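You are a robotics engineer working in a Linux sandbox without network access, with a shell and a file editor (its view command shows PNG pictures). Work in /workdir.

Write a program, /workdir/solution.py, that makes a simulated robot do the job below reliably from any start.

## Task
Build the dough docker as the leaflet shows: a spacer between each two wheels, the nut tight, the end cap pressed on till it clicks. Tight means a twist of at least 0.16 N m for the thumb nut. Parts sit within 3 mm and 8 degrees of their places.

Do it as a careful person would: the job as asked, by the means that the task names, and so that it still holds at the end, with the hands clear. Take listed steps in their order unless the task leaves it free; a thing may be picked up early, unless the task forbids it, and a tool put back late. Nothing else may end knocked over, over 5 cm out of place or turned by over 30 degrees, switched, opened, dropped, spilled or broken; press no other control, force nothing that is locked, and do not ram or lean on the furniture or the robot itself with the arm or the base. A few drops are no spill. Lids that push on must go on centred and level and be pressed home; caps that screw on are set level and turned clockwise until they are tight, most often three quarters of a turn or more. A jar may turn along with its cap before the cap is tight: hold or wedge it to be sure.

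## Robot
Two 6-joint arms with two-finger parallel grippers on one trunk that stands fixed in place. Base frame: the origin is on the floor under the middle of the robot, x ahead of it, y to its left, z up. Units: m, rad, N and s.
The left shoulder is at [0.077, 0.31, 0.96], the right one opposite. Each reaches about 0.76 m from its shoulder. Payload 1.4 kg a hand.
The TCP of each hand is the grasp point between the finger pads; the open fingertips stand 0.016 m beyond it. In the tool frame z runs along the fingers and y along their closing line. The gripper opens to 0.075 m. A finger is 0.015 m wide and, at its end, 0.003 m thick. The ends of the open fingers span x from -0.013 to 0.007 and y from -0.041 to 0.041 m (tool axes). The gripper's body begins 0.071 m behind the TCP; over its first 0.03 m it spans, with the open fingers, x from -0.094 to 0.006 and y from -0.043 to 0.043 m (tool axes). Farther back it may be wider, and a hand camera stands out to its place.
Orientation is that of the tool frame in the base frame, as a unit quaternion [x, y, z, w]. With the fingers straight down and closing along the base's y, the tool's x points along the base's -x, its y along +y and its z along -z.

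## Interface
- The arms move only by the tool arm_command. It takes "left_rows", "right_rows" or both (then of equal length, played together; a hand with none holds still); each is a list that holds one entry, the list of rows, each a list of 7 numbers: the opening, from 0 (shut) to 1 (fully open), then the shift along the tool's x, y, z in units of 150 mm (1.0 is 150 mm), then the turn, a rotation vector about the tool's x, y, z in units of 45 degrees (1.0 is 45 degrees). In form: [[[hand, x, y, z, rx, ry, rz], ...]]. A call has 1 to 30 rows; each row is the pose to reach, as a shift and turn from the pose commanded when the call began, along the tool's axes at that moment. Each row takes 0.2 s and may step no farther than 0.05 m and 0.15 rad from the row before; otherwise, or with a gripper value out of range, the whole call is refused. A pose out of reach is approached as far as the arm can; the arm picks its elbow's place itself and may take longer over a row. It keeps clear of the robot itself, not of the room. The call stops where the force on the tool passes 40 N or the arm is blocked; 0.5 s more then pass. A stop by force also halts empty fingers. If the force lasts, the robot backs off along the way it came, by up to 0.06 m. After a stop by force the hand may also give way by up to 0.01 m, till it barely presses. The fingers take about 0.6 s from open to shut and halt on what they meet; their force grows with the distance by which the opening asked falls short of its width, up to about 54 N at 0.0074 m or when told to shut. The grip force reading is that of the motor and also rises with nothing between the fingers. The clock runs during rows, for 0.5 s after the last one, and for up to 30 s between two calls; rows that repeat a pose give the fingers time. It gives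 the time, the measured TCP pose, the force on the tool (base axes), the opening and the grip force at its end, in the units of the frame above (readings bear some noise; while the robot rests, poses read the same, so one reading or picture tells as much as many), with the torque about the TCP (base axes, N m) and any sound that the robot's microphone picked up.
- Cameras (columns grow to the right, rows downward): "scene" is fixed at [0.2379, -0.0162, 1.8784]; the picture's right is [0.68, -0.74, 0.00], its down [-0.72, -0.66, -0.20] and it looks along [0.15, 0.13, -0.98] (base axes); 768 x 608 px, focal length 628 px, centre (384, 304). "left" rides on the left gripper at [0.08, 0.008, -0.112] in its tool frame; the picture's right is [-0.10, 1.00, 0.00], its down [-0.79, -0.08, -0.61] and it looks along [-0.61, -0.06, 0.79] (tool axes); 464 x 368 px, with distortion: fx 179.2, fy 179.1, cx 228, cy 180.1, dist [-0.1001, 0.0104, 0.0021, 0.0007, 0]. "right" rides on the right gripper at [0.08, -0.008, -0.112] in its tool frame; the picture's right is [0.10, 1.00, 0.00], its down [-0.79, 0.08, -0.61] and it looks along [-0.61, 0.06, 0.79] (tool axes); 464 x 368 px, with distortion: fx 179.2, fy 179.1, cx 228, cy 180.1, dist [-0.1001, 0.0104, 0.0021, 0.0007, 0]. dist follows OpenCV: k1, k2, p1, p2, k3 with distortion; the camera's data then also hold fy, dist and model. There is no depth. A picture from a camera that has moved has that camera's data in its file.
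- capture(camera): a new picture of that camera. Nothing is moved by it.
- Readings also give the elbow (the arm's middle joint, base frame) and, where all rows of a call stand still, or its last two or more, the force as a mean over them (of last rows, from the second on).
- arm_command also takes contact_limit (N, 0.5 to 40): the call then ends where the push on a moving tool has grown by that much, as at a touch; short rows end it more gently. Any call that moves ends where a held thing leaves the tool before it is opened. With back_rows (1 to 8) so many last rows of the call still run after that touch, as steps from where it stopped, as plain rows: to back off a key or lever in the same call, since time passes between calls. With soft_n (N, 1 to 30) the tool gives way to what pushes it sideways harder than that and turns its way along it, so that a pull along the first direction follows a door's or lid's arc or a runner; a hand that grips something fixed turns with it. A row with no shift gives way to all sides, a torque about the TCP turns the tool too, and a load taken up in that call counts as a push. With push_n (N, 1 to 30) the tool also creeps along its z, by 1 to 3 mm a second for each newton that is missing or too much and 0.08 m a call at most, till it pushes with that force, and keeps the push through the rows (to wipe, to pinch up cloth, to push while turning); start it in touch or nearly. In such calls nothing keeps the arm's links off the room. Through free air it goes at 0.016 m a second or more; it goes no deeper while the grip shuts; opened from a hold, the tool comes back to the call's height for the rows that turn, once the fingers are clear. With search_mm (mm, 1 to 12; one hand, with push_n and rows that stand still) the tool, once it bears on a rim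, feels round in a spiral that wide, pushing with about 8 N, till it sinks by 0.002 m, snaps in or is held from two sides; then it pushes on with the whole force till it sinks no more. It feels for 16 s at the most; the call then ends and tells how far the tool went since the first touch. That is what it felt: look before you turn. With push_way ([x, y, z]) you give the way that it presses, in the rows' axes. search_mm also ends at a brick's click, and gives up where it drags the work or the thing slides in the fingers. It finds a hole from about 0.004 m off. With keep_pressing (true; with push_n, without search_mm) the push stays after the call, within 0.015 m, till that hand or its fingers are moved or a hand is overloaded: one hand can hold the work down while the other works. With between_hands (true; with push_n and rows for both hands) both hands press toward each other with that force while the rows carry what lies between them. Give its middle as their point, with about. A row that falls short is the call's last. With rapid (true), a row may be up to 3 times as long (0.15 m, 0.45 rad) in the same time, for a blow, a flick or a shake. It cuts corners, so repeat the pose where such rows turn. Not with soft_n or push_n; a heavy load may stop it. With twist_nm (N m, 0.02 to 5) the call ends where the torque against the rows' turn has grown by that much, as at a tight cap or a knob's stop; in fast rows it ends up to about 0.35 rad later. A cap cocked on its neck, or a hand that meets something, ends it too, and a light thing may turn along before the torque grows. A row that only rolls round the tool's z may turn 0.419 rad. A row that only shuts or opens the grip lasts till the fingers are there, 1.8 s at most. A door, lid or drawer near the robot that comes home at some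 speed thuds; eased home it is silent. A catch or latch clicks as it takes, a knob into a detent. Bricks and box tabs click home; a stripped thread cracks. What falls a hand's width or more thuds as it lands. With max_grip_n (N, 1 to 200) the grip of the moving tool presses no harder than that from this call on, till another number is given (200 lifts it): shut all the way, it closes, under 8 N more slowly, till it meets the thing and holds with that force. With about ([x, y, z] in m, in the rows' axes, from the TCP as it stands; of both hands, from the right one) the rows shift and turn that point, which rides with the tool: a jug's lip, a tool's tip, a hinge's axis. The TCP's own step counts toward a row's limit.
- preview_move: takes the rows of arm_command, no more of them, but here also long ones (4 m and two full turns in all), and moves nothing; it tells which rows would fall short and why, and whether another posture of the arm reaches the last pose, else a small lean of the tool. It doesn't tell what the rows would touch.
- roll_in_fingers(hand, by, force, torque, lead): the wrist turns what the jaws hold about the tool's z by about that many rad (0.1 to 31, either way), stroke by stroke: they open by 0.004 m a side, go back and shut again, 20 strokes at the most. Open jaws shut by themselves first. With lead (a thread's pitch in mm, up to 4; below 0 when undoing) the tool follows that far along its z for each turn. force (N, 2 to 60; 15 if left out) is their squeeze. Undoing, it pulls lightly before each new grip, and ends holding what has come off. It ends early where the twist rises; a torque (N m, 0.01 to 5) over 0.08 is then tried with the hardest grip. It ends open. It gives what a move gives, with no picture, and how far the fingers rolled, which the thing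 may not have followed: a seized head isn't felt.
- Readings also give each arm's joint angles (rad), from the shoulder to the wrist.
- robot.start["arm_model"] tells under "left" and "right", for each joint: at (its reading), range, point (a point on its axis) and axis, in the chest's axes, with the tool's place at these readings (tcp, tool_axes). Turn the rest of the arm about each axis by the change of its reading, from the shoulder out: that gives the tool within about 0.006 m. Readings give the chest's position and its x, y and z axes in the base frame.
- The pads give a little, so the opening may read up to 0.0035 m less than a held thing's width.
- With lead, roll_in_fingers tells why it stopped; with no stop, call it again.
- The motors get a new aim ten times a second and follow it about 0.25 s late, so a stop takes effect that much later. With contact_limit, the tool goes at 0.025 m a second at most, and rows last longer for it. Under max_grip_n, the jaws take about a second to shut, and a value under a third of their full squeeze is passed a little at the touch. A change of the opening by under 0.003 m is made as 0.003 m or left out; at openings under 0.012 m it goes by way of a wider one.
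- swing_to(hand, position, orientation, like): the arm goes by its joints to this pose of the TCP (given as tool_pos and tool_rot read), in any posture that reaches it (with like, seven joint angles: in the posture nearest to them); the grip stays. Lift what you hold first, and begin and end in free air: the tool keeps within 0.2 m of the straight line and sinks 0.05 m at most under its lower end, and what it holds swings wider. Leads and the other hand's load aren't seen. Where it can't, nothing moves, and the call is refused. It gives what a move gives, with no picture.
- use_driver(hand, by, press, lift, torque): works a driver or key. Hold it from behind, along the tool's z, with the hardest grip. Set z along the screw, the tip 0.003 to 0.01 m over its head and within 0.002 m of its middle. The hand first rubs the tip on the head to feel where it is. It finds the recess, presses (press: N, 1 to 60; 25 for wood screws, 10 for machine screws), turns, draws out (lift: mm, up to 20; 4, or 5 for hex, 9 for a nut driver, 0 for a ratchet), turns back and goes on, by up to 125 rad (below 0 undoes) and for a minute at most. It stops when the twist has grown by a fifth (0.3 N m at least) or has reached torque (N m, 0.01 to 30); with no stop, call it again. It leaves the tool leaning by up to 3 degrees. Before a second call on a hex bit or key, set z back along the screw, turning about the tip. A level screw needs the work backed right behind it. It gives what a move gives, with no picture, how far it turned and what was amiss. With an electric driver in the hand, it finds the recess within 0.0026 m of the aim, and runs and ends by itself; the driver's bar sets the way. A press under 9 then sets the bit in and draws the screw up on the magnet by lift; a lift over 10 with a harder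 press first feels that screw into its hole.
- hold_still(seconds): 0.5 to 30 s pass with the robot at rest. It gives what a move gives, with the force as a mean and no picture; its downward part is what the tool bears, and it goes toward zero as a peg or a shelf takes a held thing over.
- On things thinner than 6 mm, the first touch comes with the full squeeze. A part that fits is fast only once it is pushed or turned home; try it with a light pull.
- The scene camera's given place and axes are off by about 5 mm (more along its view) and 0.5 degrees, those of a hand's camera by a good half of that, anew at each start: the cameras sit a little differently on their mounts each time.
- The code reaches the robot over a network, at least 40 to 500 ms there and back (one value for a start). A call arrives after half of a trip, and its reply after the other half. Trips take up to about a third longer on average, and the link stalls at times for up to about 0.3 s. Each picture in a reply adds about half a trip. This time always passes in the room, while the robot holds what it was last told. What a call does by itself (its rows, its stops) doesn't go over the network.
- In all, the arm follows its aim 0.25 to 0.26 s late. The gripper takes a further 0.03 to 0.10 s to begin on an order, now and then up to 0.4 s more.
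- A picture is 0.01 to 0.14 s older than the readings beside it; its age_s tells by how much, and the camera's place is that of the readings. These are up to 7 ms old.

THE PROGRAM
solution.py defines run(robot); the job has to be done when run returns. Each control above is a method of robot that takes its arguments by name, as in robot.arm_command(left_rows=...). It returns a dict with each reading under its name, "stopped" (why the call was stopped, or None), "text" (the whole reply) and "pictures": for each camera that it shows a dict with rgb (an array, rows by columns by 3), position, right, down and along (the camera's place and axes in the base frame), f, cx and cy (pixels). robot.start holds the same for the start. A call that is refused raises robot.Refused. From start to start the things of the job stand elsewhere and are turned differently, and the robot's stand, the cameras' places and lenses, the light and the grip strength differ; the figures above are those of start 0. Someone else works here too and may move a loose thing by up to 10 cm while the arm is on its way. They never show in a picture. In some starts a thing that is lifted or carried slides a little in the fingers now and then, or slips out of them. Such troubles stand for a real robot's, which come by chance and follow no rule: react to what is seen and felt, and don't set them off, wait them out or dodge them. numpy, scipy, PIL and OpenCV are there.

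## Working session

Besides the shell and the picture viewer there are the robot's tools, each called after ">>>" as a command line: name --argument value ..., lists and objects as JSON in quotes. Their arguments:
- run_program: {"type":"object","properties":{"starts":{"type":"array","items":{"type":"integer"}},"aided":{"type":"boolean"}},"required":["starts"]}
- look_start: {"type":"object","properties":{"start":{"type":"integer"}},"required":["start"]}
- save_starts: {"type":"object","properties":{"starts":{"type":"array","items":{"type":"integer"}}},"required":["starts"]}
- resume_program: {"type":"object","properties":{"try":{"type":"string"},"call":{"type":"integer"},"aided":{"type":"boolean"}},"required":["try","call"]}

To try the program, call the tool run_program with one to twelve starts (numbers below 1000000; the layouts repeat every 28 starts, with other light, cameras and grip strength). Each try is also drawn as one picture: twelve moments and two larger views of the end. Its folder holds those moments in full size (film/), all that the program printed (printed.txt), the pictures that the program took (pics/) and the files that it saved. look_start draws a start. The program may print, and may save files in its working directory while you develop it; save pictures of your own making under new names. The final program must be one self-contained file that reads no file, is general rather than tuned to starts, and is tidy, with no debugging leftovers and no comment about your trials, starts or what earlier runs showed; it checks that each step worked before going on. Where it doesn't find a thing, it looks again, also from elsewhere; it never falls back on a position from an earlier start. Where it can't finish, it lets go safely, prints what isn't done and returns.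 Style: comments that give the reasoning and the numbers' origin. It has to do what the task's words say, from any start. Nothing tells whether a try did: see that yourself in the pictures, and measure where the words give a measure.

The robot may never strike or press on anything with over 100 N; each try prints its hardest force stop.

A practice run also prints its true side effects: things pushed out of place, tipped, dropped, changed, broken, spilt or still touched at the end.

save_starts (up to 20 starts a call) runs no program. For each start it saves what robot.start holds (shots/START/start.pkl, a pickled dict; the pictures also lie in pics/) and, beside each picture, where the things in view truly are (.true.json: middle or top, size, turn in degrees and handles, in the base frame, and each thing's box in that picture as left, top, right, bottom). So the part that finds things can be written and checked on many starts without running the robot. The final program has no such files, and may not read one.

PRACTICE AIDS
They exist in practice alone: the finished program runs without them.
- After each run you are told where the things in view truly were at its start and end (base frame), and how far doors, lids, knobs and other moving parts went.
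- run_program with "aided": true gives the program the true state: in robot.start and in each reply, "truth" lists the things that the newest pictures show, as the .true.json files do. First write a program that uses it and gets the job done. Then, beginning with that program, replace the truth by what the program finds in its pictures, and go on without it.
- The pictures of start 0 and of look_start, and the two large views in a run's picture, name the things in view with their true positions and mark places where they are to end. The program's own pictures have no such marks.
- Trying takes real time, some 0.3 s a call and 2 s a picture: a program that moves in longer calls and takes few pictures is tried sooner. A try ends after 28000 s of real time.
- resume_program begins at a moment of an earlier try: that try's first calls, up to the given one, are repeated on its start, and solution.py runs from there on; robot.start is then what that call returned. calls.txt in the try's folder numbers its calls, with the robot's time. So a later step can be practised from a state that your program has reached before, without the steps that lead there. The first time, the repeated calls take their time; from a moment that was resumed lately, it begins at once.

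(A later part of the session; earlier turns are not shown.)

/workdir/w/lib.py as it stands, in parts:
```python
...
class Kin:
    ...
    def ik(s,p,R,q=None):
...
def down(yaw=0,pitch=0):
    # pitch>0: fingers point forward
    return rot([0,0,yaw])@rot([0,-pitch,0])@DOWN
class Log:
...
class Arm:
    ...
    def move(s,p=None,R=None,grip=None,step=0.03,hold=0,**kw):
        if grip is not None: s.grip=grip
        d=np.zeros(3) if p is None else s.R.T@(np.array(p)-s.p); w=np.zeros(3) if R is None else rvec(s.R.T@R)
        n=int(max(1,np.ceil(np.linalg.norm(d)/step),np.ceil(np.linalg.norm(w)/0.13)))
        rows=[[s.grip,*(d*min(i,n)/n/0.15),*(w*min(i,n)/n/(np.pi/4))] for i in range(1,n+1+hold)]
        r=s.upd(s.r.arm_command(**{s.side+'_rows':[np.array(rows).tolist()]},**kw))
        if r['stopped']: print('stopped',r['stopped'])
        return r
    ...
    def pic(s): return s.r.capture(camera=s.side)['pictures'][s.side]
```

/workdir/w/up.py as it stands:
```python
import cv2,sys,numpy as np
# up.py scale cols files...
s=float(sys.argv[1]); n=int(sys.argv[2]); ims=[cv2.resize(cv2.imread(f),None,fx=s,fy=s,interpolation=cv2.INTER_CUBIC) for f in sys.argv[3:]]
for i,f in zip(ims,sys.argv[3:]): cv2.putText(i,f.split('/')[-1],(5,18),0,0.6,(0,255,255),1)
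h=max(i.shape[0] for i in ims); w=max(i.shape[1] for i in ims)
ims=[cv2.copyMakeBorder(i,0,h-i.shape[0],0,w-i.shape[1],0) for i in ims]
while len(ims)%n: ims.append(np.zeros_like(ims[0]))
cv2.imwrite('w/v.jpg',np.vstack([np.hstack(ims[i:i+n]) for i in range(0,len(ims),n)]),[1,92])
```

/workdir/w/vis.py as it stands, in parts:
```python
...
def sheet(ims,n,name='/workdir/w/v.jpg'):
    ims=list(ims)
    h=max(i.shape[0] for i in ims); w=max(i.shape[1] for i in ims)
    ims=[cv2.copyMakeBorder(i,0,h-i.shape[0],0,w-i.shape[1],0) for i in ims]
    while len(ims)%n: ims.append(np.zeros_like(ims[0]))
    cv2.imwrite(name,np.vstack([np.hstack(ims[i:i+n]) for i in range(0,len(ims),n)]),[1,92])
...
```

```bash
cd /workdir; cat > solution.py <<'E'
import sys; sys.path.insert(0,'/workdir/w')
from lib import *
def run(robot):
    robot=Log(robot)
    L=Arm(robot,'left');R=Arm(robot,'right')
    def go(a,p,th,yaw,pic=True):
        Rm=down(np.radians(yaw),np.radians(th))
        q,e,m=a.k.ik(np.array(p),Rm,a.q)
        if e>1e-4 or m.min()<0: print('unreach',p,th,yaw,e,m); return
        a.move(p,Rm)
        if pic: a.pic()
    for p,th,yaw in (([0.3,-0.25,1.0],10,10),([0.36,-0.14,0.98],10,30),([0.42,-0.11,0.98],30,30),([0.38,-0.2,0.95],20,70),([0.3,-0.12,0.97],10,0),([0.3,-0.1,0.86],10,0)): go(R,p,th,yaw)
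    for p,th,yaw in (([0.4,0.2,1.0],20,-20),([0.4,0.15,0.9],20,-20),([0.45,0.15,0.9],30,10),([0.35,0.15,0.95],0,-70),([0.30,0.08,0.97],25,-90),([0.28,0.03,0.97],35,-90),([0.22,0.03,1.0],40,-90),([0.36,0.03,0.95],40,-90),([0.38,0.05,0.86],35,-80)): go(L,p,th,yaw)
    go(L,[0.35,0.2,0.95],20,-20)
    for g in (0.75,0.5,0.25,0):
        L.move(grip=g,hold=4); L.pic(); print(L.w)
E
```

```text
(no output)
```

>>> run_program --starts '[1]'

```text
start 1: the program ran to its end; ended at 48 s after 40 calls; force stops 0; side effects: none; picture: runs/006_start1/film.png
truly, at the start (base frame, m): brass bush middle [0.294, -0.098, 0.744], turned -59.0 degrees; pin wheel middle [0.543, 0.031, 0.744], turned -73.0 degrees; blue spacer middle [0.44, -0.269, 0.744], turned -42.0 degrees; pin wheel middle [0.5, 0.141, 0.744], turned -54.0 degrees; blue spacer middle [0.342, -0.111, 0.744], turned -53.0 degrees; pin wheel middle [0.442, 0.001, 0.744], turned -1.0 degrees; blue spacer middle [0.401, -0.159, 0.744], turned -37.0 degrees; pin wheel middle [0.389, 0.159, 0.744], turned 6.0 degrees; blue spacer middle [0.293, -0.142, 0.744], turned -16.0 degrees; pin wheel middle [0.365, 0.019, 0.744], turned 20.0 degrees; blue spacer middle [0.364, -0.22, 0.744], turned -2.0 degrees; pin wheel middle [0.294, 0.16, 0.744], turned 13.0 degrees; blue spacer middle [0.268, -0.218, 0.744], turned 35.0 degrees; pin wheel middle [0.267, -0.019, 0.744], turned 58.0 degrees; brass bush middle [0.325, -0.323, 0.744], turned 149.0 degrees; thumb nut middle [0.469, -0.184, 0.746], turned -34.0 degrees
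truly, at the end (base frame, m): brass bush middle [0.294, -0.098, 0.744], turned -59.0 degrees; pin wheel middle [0.543, 0.031, 0.744], turned -73.0 degrees; blue spacer middle [0.44, -0.269, 0.744], turned -42.0 degrees; pin wheel middle [0.5, 0.141, 0.744], turned -54.0 degrees; blue spacer middle [0.342, -0.111, 0.744], turned -53.0 degrees; pin wheel middle [0.442, 0.001, 0.744], turned -1.0 degrees; blue spacer middle [0.401, -0.159, 0.744], turned -37.0 degrees; pin wheel middle [0.389, 0.159, 0.744], turned 6.0 degrees; blue spacer middle [0.293, -0.142, 0.744], turned -16.0 degrees; pin wheel middle [0.365, 0.019, 0.744], turned 20.0 degrees; blue spacer middle [0.364, -0.22, 0.744], turned -2.0 degrees; pin wheel middle [0.294, 0.16, 0.744], turned 13.0 degrees; blue spacer middle [0.268, -0.218, 0.744], turned 35.0 degrees; pin wheel middle [0.267, -0.019, 0.744], turned 58.0 degrees; brass bush middle [0.325, -0.323, 0.744], turned 149.0 degrees; thumb nut middle [0.469, -0.184, 0.746], turned -34.0 degrees
0.0561
0.0381
0.0189
0.0
```

```bash
cd /workdir; P=runs/006_start1/pics; python3 w/up.py 1.35 3 $(ls $P/*_left.png | sed -n '6,11p')
```

```text
(no output)
```

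View /workdir/w/v.jpg

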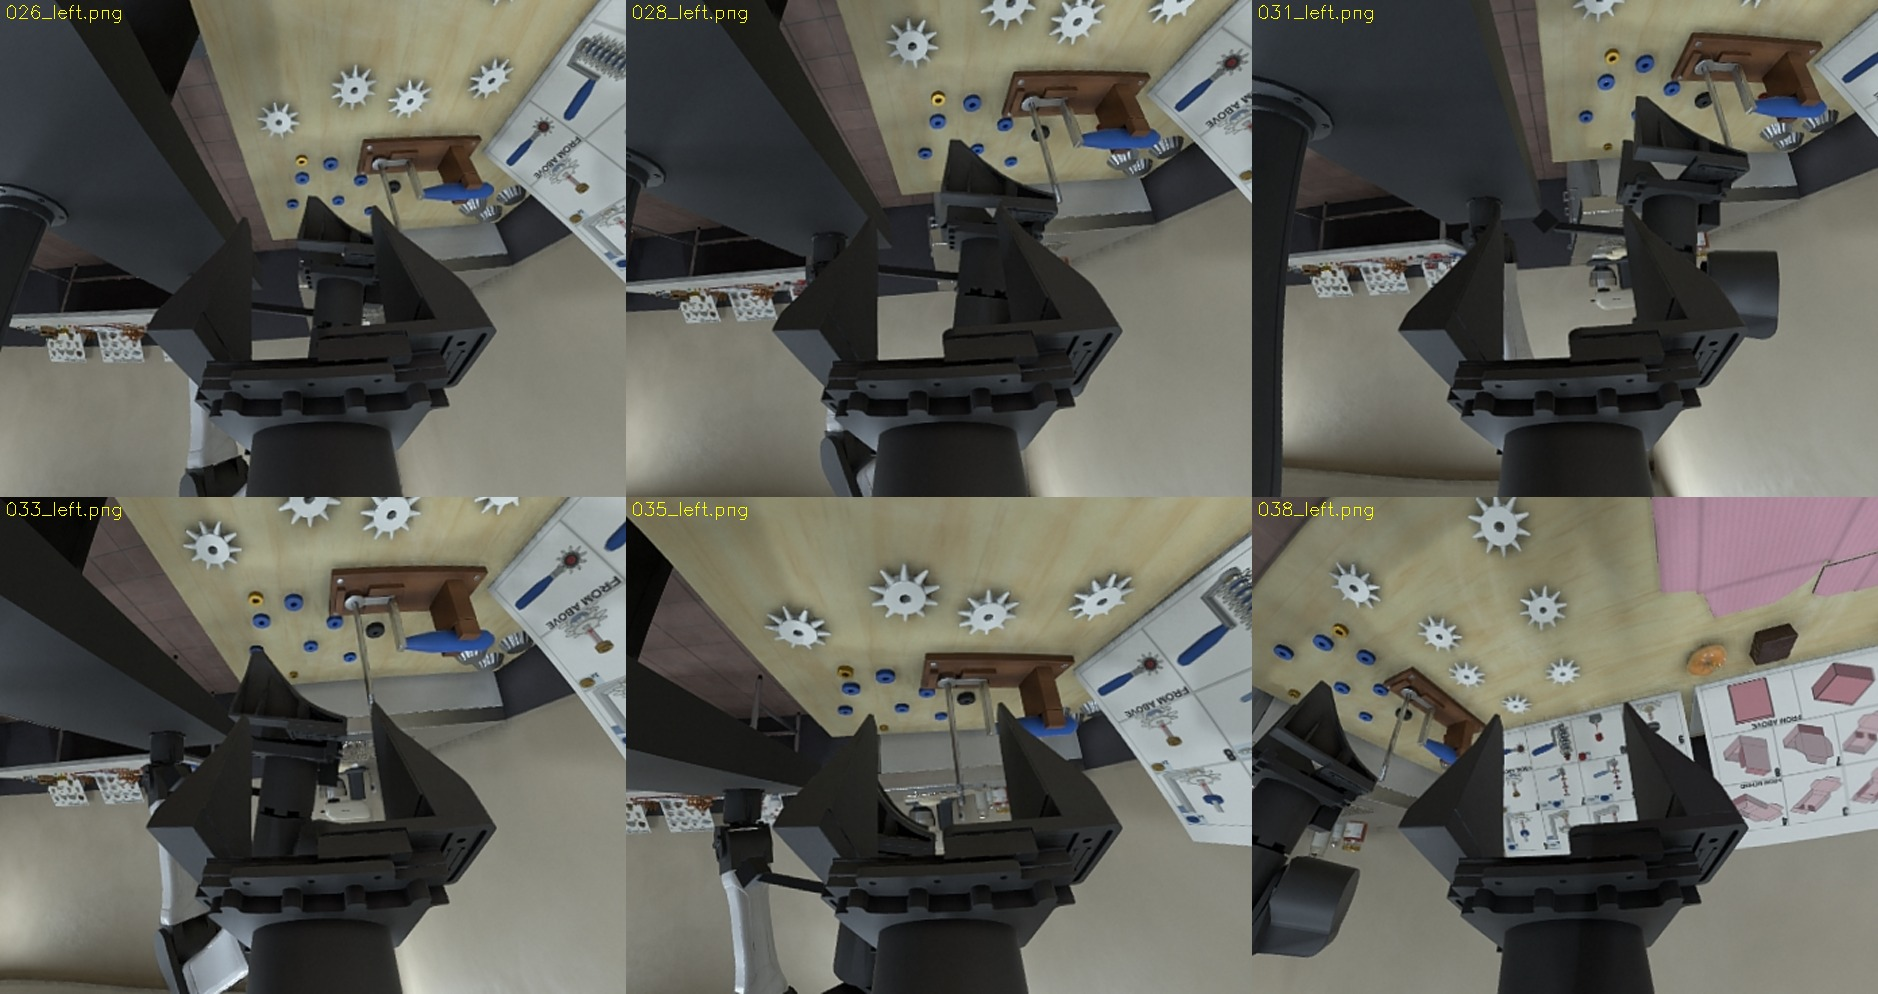

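```bash
cd /workdir/w; cat >> cal3.py <<'E'
if len(sys.argv)>2:
    vr=[v for v in V if v.side=='right'][-1]
    Rt=vr.R@vr.R0.T@vr.Rt; pt=vr.C+vr.R@vr.R0.T@(vr.tcp-vr.C0)
    ims=[]
    VL=[v for v in V if v.side=='left']
    for i,y,half,res in ((6,0.04,0.06,0.0002),(7,0.04,0.06,0.0002),(8,0.04,0.06,0.0002),(7,0,0.18,0.0006),(8,0,0.18,0.0006),(9,0,0.18,0.0006)):
        v=VL[i]; g=np.arange(-half,half,res); x0,z0=(-0.035,-0.035) if y else (-0.03,-0.13)
        X,Z=np.meshgrid(x0+g,z0+g); uv=v.px(pt+np.stack([X,X*0+y,Z],-1)@Rt.T).astype('f4')
        im=cv2.remap(v.rgb,uv[...,0],uv[...,1],cv2.INTER_CUBIC)[...,::-1]; im=(255*(im/255.)**0.55).astype('u1')
        st=0.01 if y else 0.02
        for a in np.arange(-0.3,0.3,st):
            for b in np.arange(-0.3,0.3,st): cv2.circle(im,(int((a-x0+half)/res),int((b-z0+half)/res)),4 if abs(a)+abs(b)<1e-6 else 1,(0,0,255),-1)
        ims.append(im)
    sheet(ims,3)
E
python3 cal3.py ../runs/006_start1 1
```

```text
off+sag+base+dir rms px 0.140 med 0.074
    off [ 0.07  0.14  0.36 -3.83 -0.13  3.42] sag [0.   0.07 0.   0.15 0.46 0.  ] dir [-0.13 -0.03 -0.   -0.01 -0.01 -0.02] ct [-1.64 -1.07 -0.05] cr [-0.12  0.27  0.2 ] bt [-14.08   2.67  -1.27] br [-0.01 -1.35 -0.01]
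    off [ 0.24 -0.64  0.52 -1.44  1.48 -2.55] sag [-0.    0.03  0.04  0.36  0.13  0.  ] dir [-0.11  0.03 -0.   -0.   -0.05 -0.05] ct [ 0.88  2.9  -1.11] cr [-0.34  0.01 -0.07] bt [-3.81  4.4  -2.4 ] br [-0.13 -0.59  0.03]
```

View /workdir/w/v.jpg

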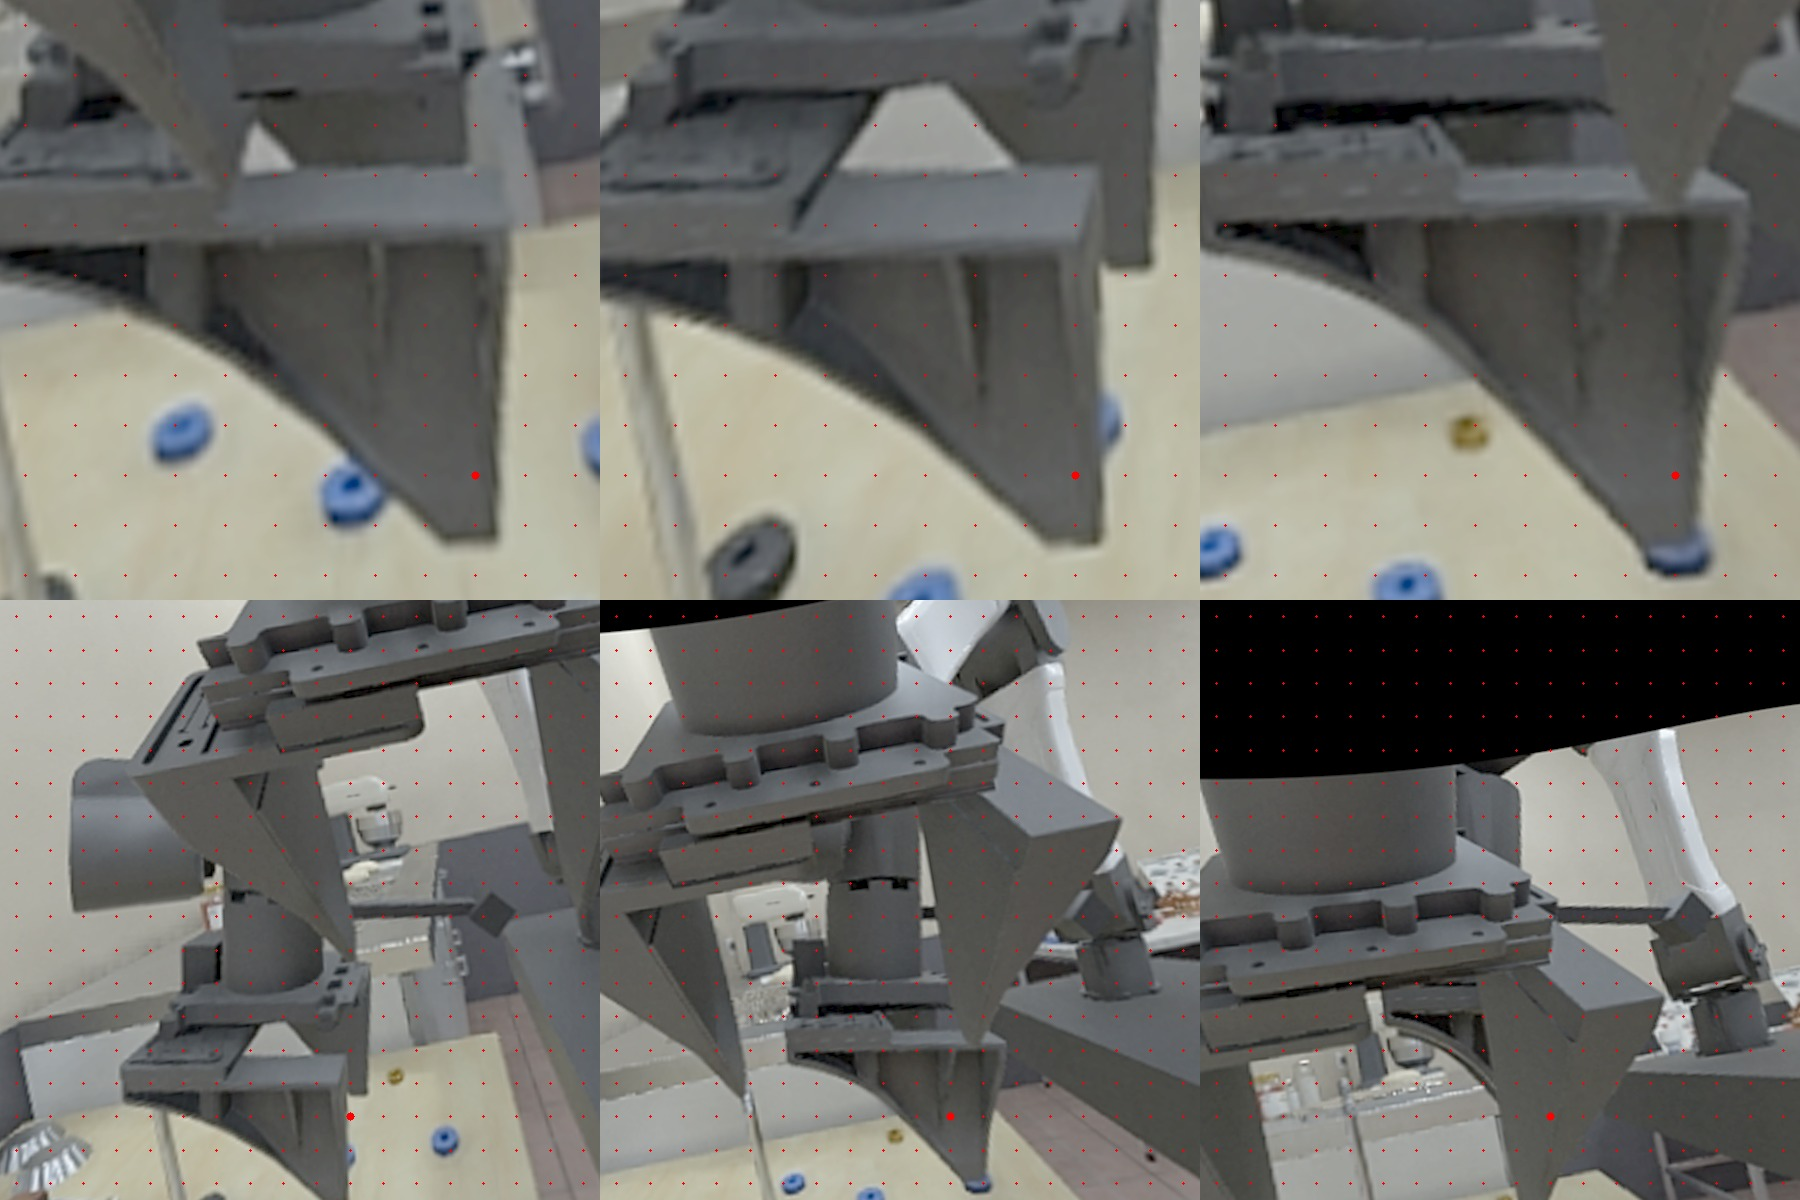

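```bash
cd /workdir; ls; ls w runs; cat w/lib.py; cat solution.py
```

```text
pics
runs
shots
solution.py
start0
w
runs:
003_start0
004_start1
005_start0
005_start5
006_start1

w:
__pycache__
a.png
b.png
cal.py
cal2.py
cal3.py
layouts.pkl
lib.py
m0.jpg
m12.jpg
m18.jpg
m24.jpg
m6.jpg
mont.py
posed_004_start1.pkl
posed_006_start1.pkl
r0.jpg
r16.jpg
rect.py
t1.py
t2.py
t3.py
t4.py
t5.py
t6.py
t7.py
tab.py
up.py
v.jpg
vis.py
import numpy as np, cv2, pickle, os, glob, json
from scipy.spatial.transform import Rotation as Ro
from scipy.optimize import least_squares
np.set_printoptions(precision=4,suppress=True,linewidth=200)
def rot(v): return cv2.Rodrigues(np.asarray(v,float))[0]
def rvec(R): return Ro.from_matrix(R).as_rotvec()
DOWN=np.diag([-1.,1,-1])
J=[0,1,3,4,5,6]
class Kin:
    def __init__(s,start,side):
        m=start['arm_model'][side]; c=np.array(start['chest position'])
        c=np.array([0,0,0.96])
        s.at=np.array(m['at'])[J]; s.pt=np.array(m['point'])[J]+c
        a=np.array(m['axis'])[J]; s.ax=a/np.linalg.norm(a,axis=1)[:,None]
        s.lim=np.array(m['range'])[J]; s.p0=np.array(m['tcp'])+c
        s.R0=Ro.from_matrix(np.array(m['tool_axes']).T).as_matrix()
    def fk(s,q,full=False):
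        R=np.eye(3);t=np.zeros(3);A=[];P=[]
        for a,p,d in zip(s.ax,s.pt,q-s.at):
            A.append(R@a);P.append(R@p+t)
            r=rot(a*d); t=t+R@(p-r@p); R=R@r
        p=R@s.p0+t
        if full: return p,R@s.R0,np.array(A),np.array(P)
        return p,R@s.R0
    def ik(s,p,R,q=None):
        q=np.array(s.at if q is None else q)
        for i in range(60):
            pp,RR,A,P=s.fk(q,True)
            e=np.r_[p-pp,0.3*rvec(R@RR.T)]
            if np.linalg.norm(e)<1e-5: break
            Jm=np.c_[np.cross(A,pp-P),0.3*A].T
            d=np.linalg.solve(Jm.T@Jm+1e-4*np.eye(6),Jm.T@e)
            q=q+d*min(1,0.4/np.abs(d).max())
        return q,np.linalg.norm(e),np.minimum(q-s.lim[:,0],s.lim[:,1]-q)
def down(yaw=0,pitch=0):
    # pitch>0: fingers point forward
    return rot([0,0,yaw])@rot([0,-pitch,0])@DOWN
class Log:
    def __init__(s,robot): s.r=robot; s.start=robot.start; s.Refused=robot.Refused; s.f=open('log.pkl','wb'); s.put('start',{},robot.start)
    def put(s,n,kw,r):
        r=dict(r); r['pictures']={c:{**p,'rgb':cv2.imencode('.png',p['rgb'])[1]} for c,p in r.get('pictures',{}).items()}
        pickle.dump((n,kw,r),s.f); s.f.flush()
    def __getattr__(s,n):
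        def f(**kw):
            r=getattr(s.r,n)(**kw); s.put(n,kw,r); return r
        return f
def load(d):
    out=[]
    with open(d+'/log.pkl','rb') as f:
        while True:
            try: n,kw,r=pickle.load(f)
            except EOFError: break
            for p in r['pictures'].values(): p['rgb']=cv2.imdecode(p['rgb'],1)
            out.append((n,kw,r))
    return out
class Arm:
    def __init__(s,robot,side,start=None):
        s.r=robot;s.side=side;s.k=Kin(start or robot.start,side);s.grip=1.0
        s.upd(robot.start if side+'_tool_pos' in robot.start else robot.hold_still(seconds=0.5))
    def upd(s,r):
        s.last=r;s.p=np.array(r[s.side+'_tool_pos']);s.R=Ro.from_quat(r[s.side+'_tool_rot']).as_matrix();s.q=np.array(r[s.side+'_joint angles'])[J]
        s.w=r[s.side+'_grip_width'];s.F=np.array(r[s.side+'_force']);return r
    def move(s,p=None,R=None,grip=None,step=0.03,hold=0,**kw):
        if grip is not None: s.grip=grip
        d=np.zeros(3) if p is None else s.R.T@(np.array(p)-s.p); w=np.zeros(3) if R is None else rvec(s.R.T@R)
        n=int(max(1,np.ceil(np.linalg.norm(d)/step),np.ceil(np.linalg.norm(w)/0.13)))
        rows=[[s.grip,*(d*min(i,n)/n/0.15),*(w*min(i,n)/n/(np.pi/4))] for i in range(1,n+1+hold)]
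        r=s.upd(s.r.arm_command(**{s.side+'_rows':[np.array(rows).tolist()]},**kw))
        if r['stopped']: print('stopped',r['stopped'])
        return r
    def swing(s,p,R): return s.upd(s.r.swing_to(hand=s.side,position=list(map(float,p)),orientation=Ro.from_matrix(R).as_quat().tolist()))
    def pic(s): return s.r.capture(camera=s.side)['pictures'][s.side]
import sys; sys.path.insert(0,'/workdir/w')
from lib import *
def run(robot):
    robot=Log(robot)
    L=Arm(robot,'left');R=Arm(robot,'right')
    def go(a,p,th,yaw,pic=True):
        Rm=down(np.radians(yaw),np.radians(th))
        q,e,m=a.k.ik(np.array(p),Rm,a.q)
        if e>1e-4 or m.min()<0: print('unreach',p,th,yaw,e,m); return
        a.move(p,Rm)
        if pic: a.pic()
    for p,th,yaw in (([0.3,-0.25,1.0],10,10),([0.36,-0.14,0.98],10,30),([0.42,-0.11,0.98],30,30),([0.38,-0.2,0.95],20,70),([0.3,-0.12,0.97],10,0),([0.3,-0.1,0.86],10,0)): go(R,p,th,yaw)
    for p,th,yaw in (([0.4,0.2,1.0],20,-20),([0.4,0.15,0.9],20,-20),([0.45,0.15,0.9],30,10),([0.35,0.15,0.95],0,-70),([0.30,0.08,0.97],25,-90),([0.28,0.03,0.97],35,-90),([0.22,0.03,1.0],40,-90),([0.36,0.03,0.95],40,-90),([0.38,0.05,0.86],35,-80)): go(L,p,th,yaw)
    go(L,[0.35,0.2,0.95],20,-20)
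    for g in (0.75,0.5,0.25,0):
        L.move(grip=g,hold=4); L.pic(); print(L.w)
```

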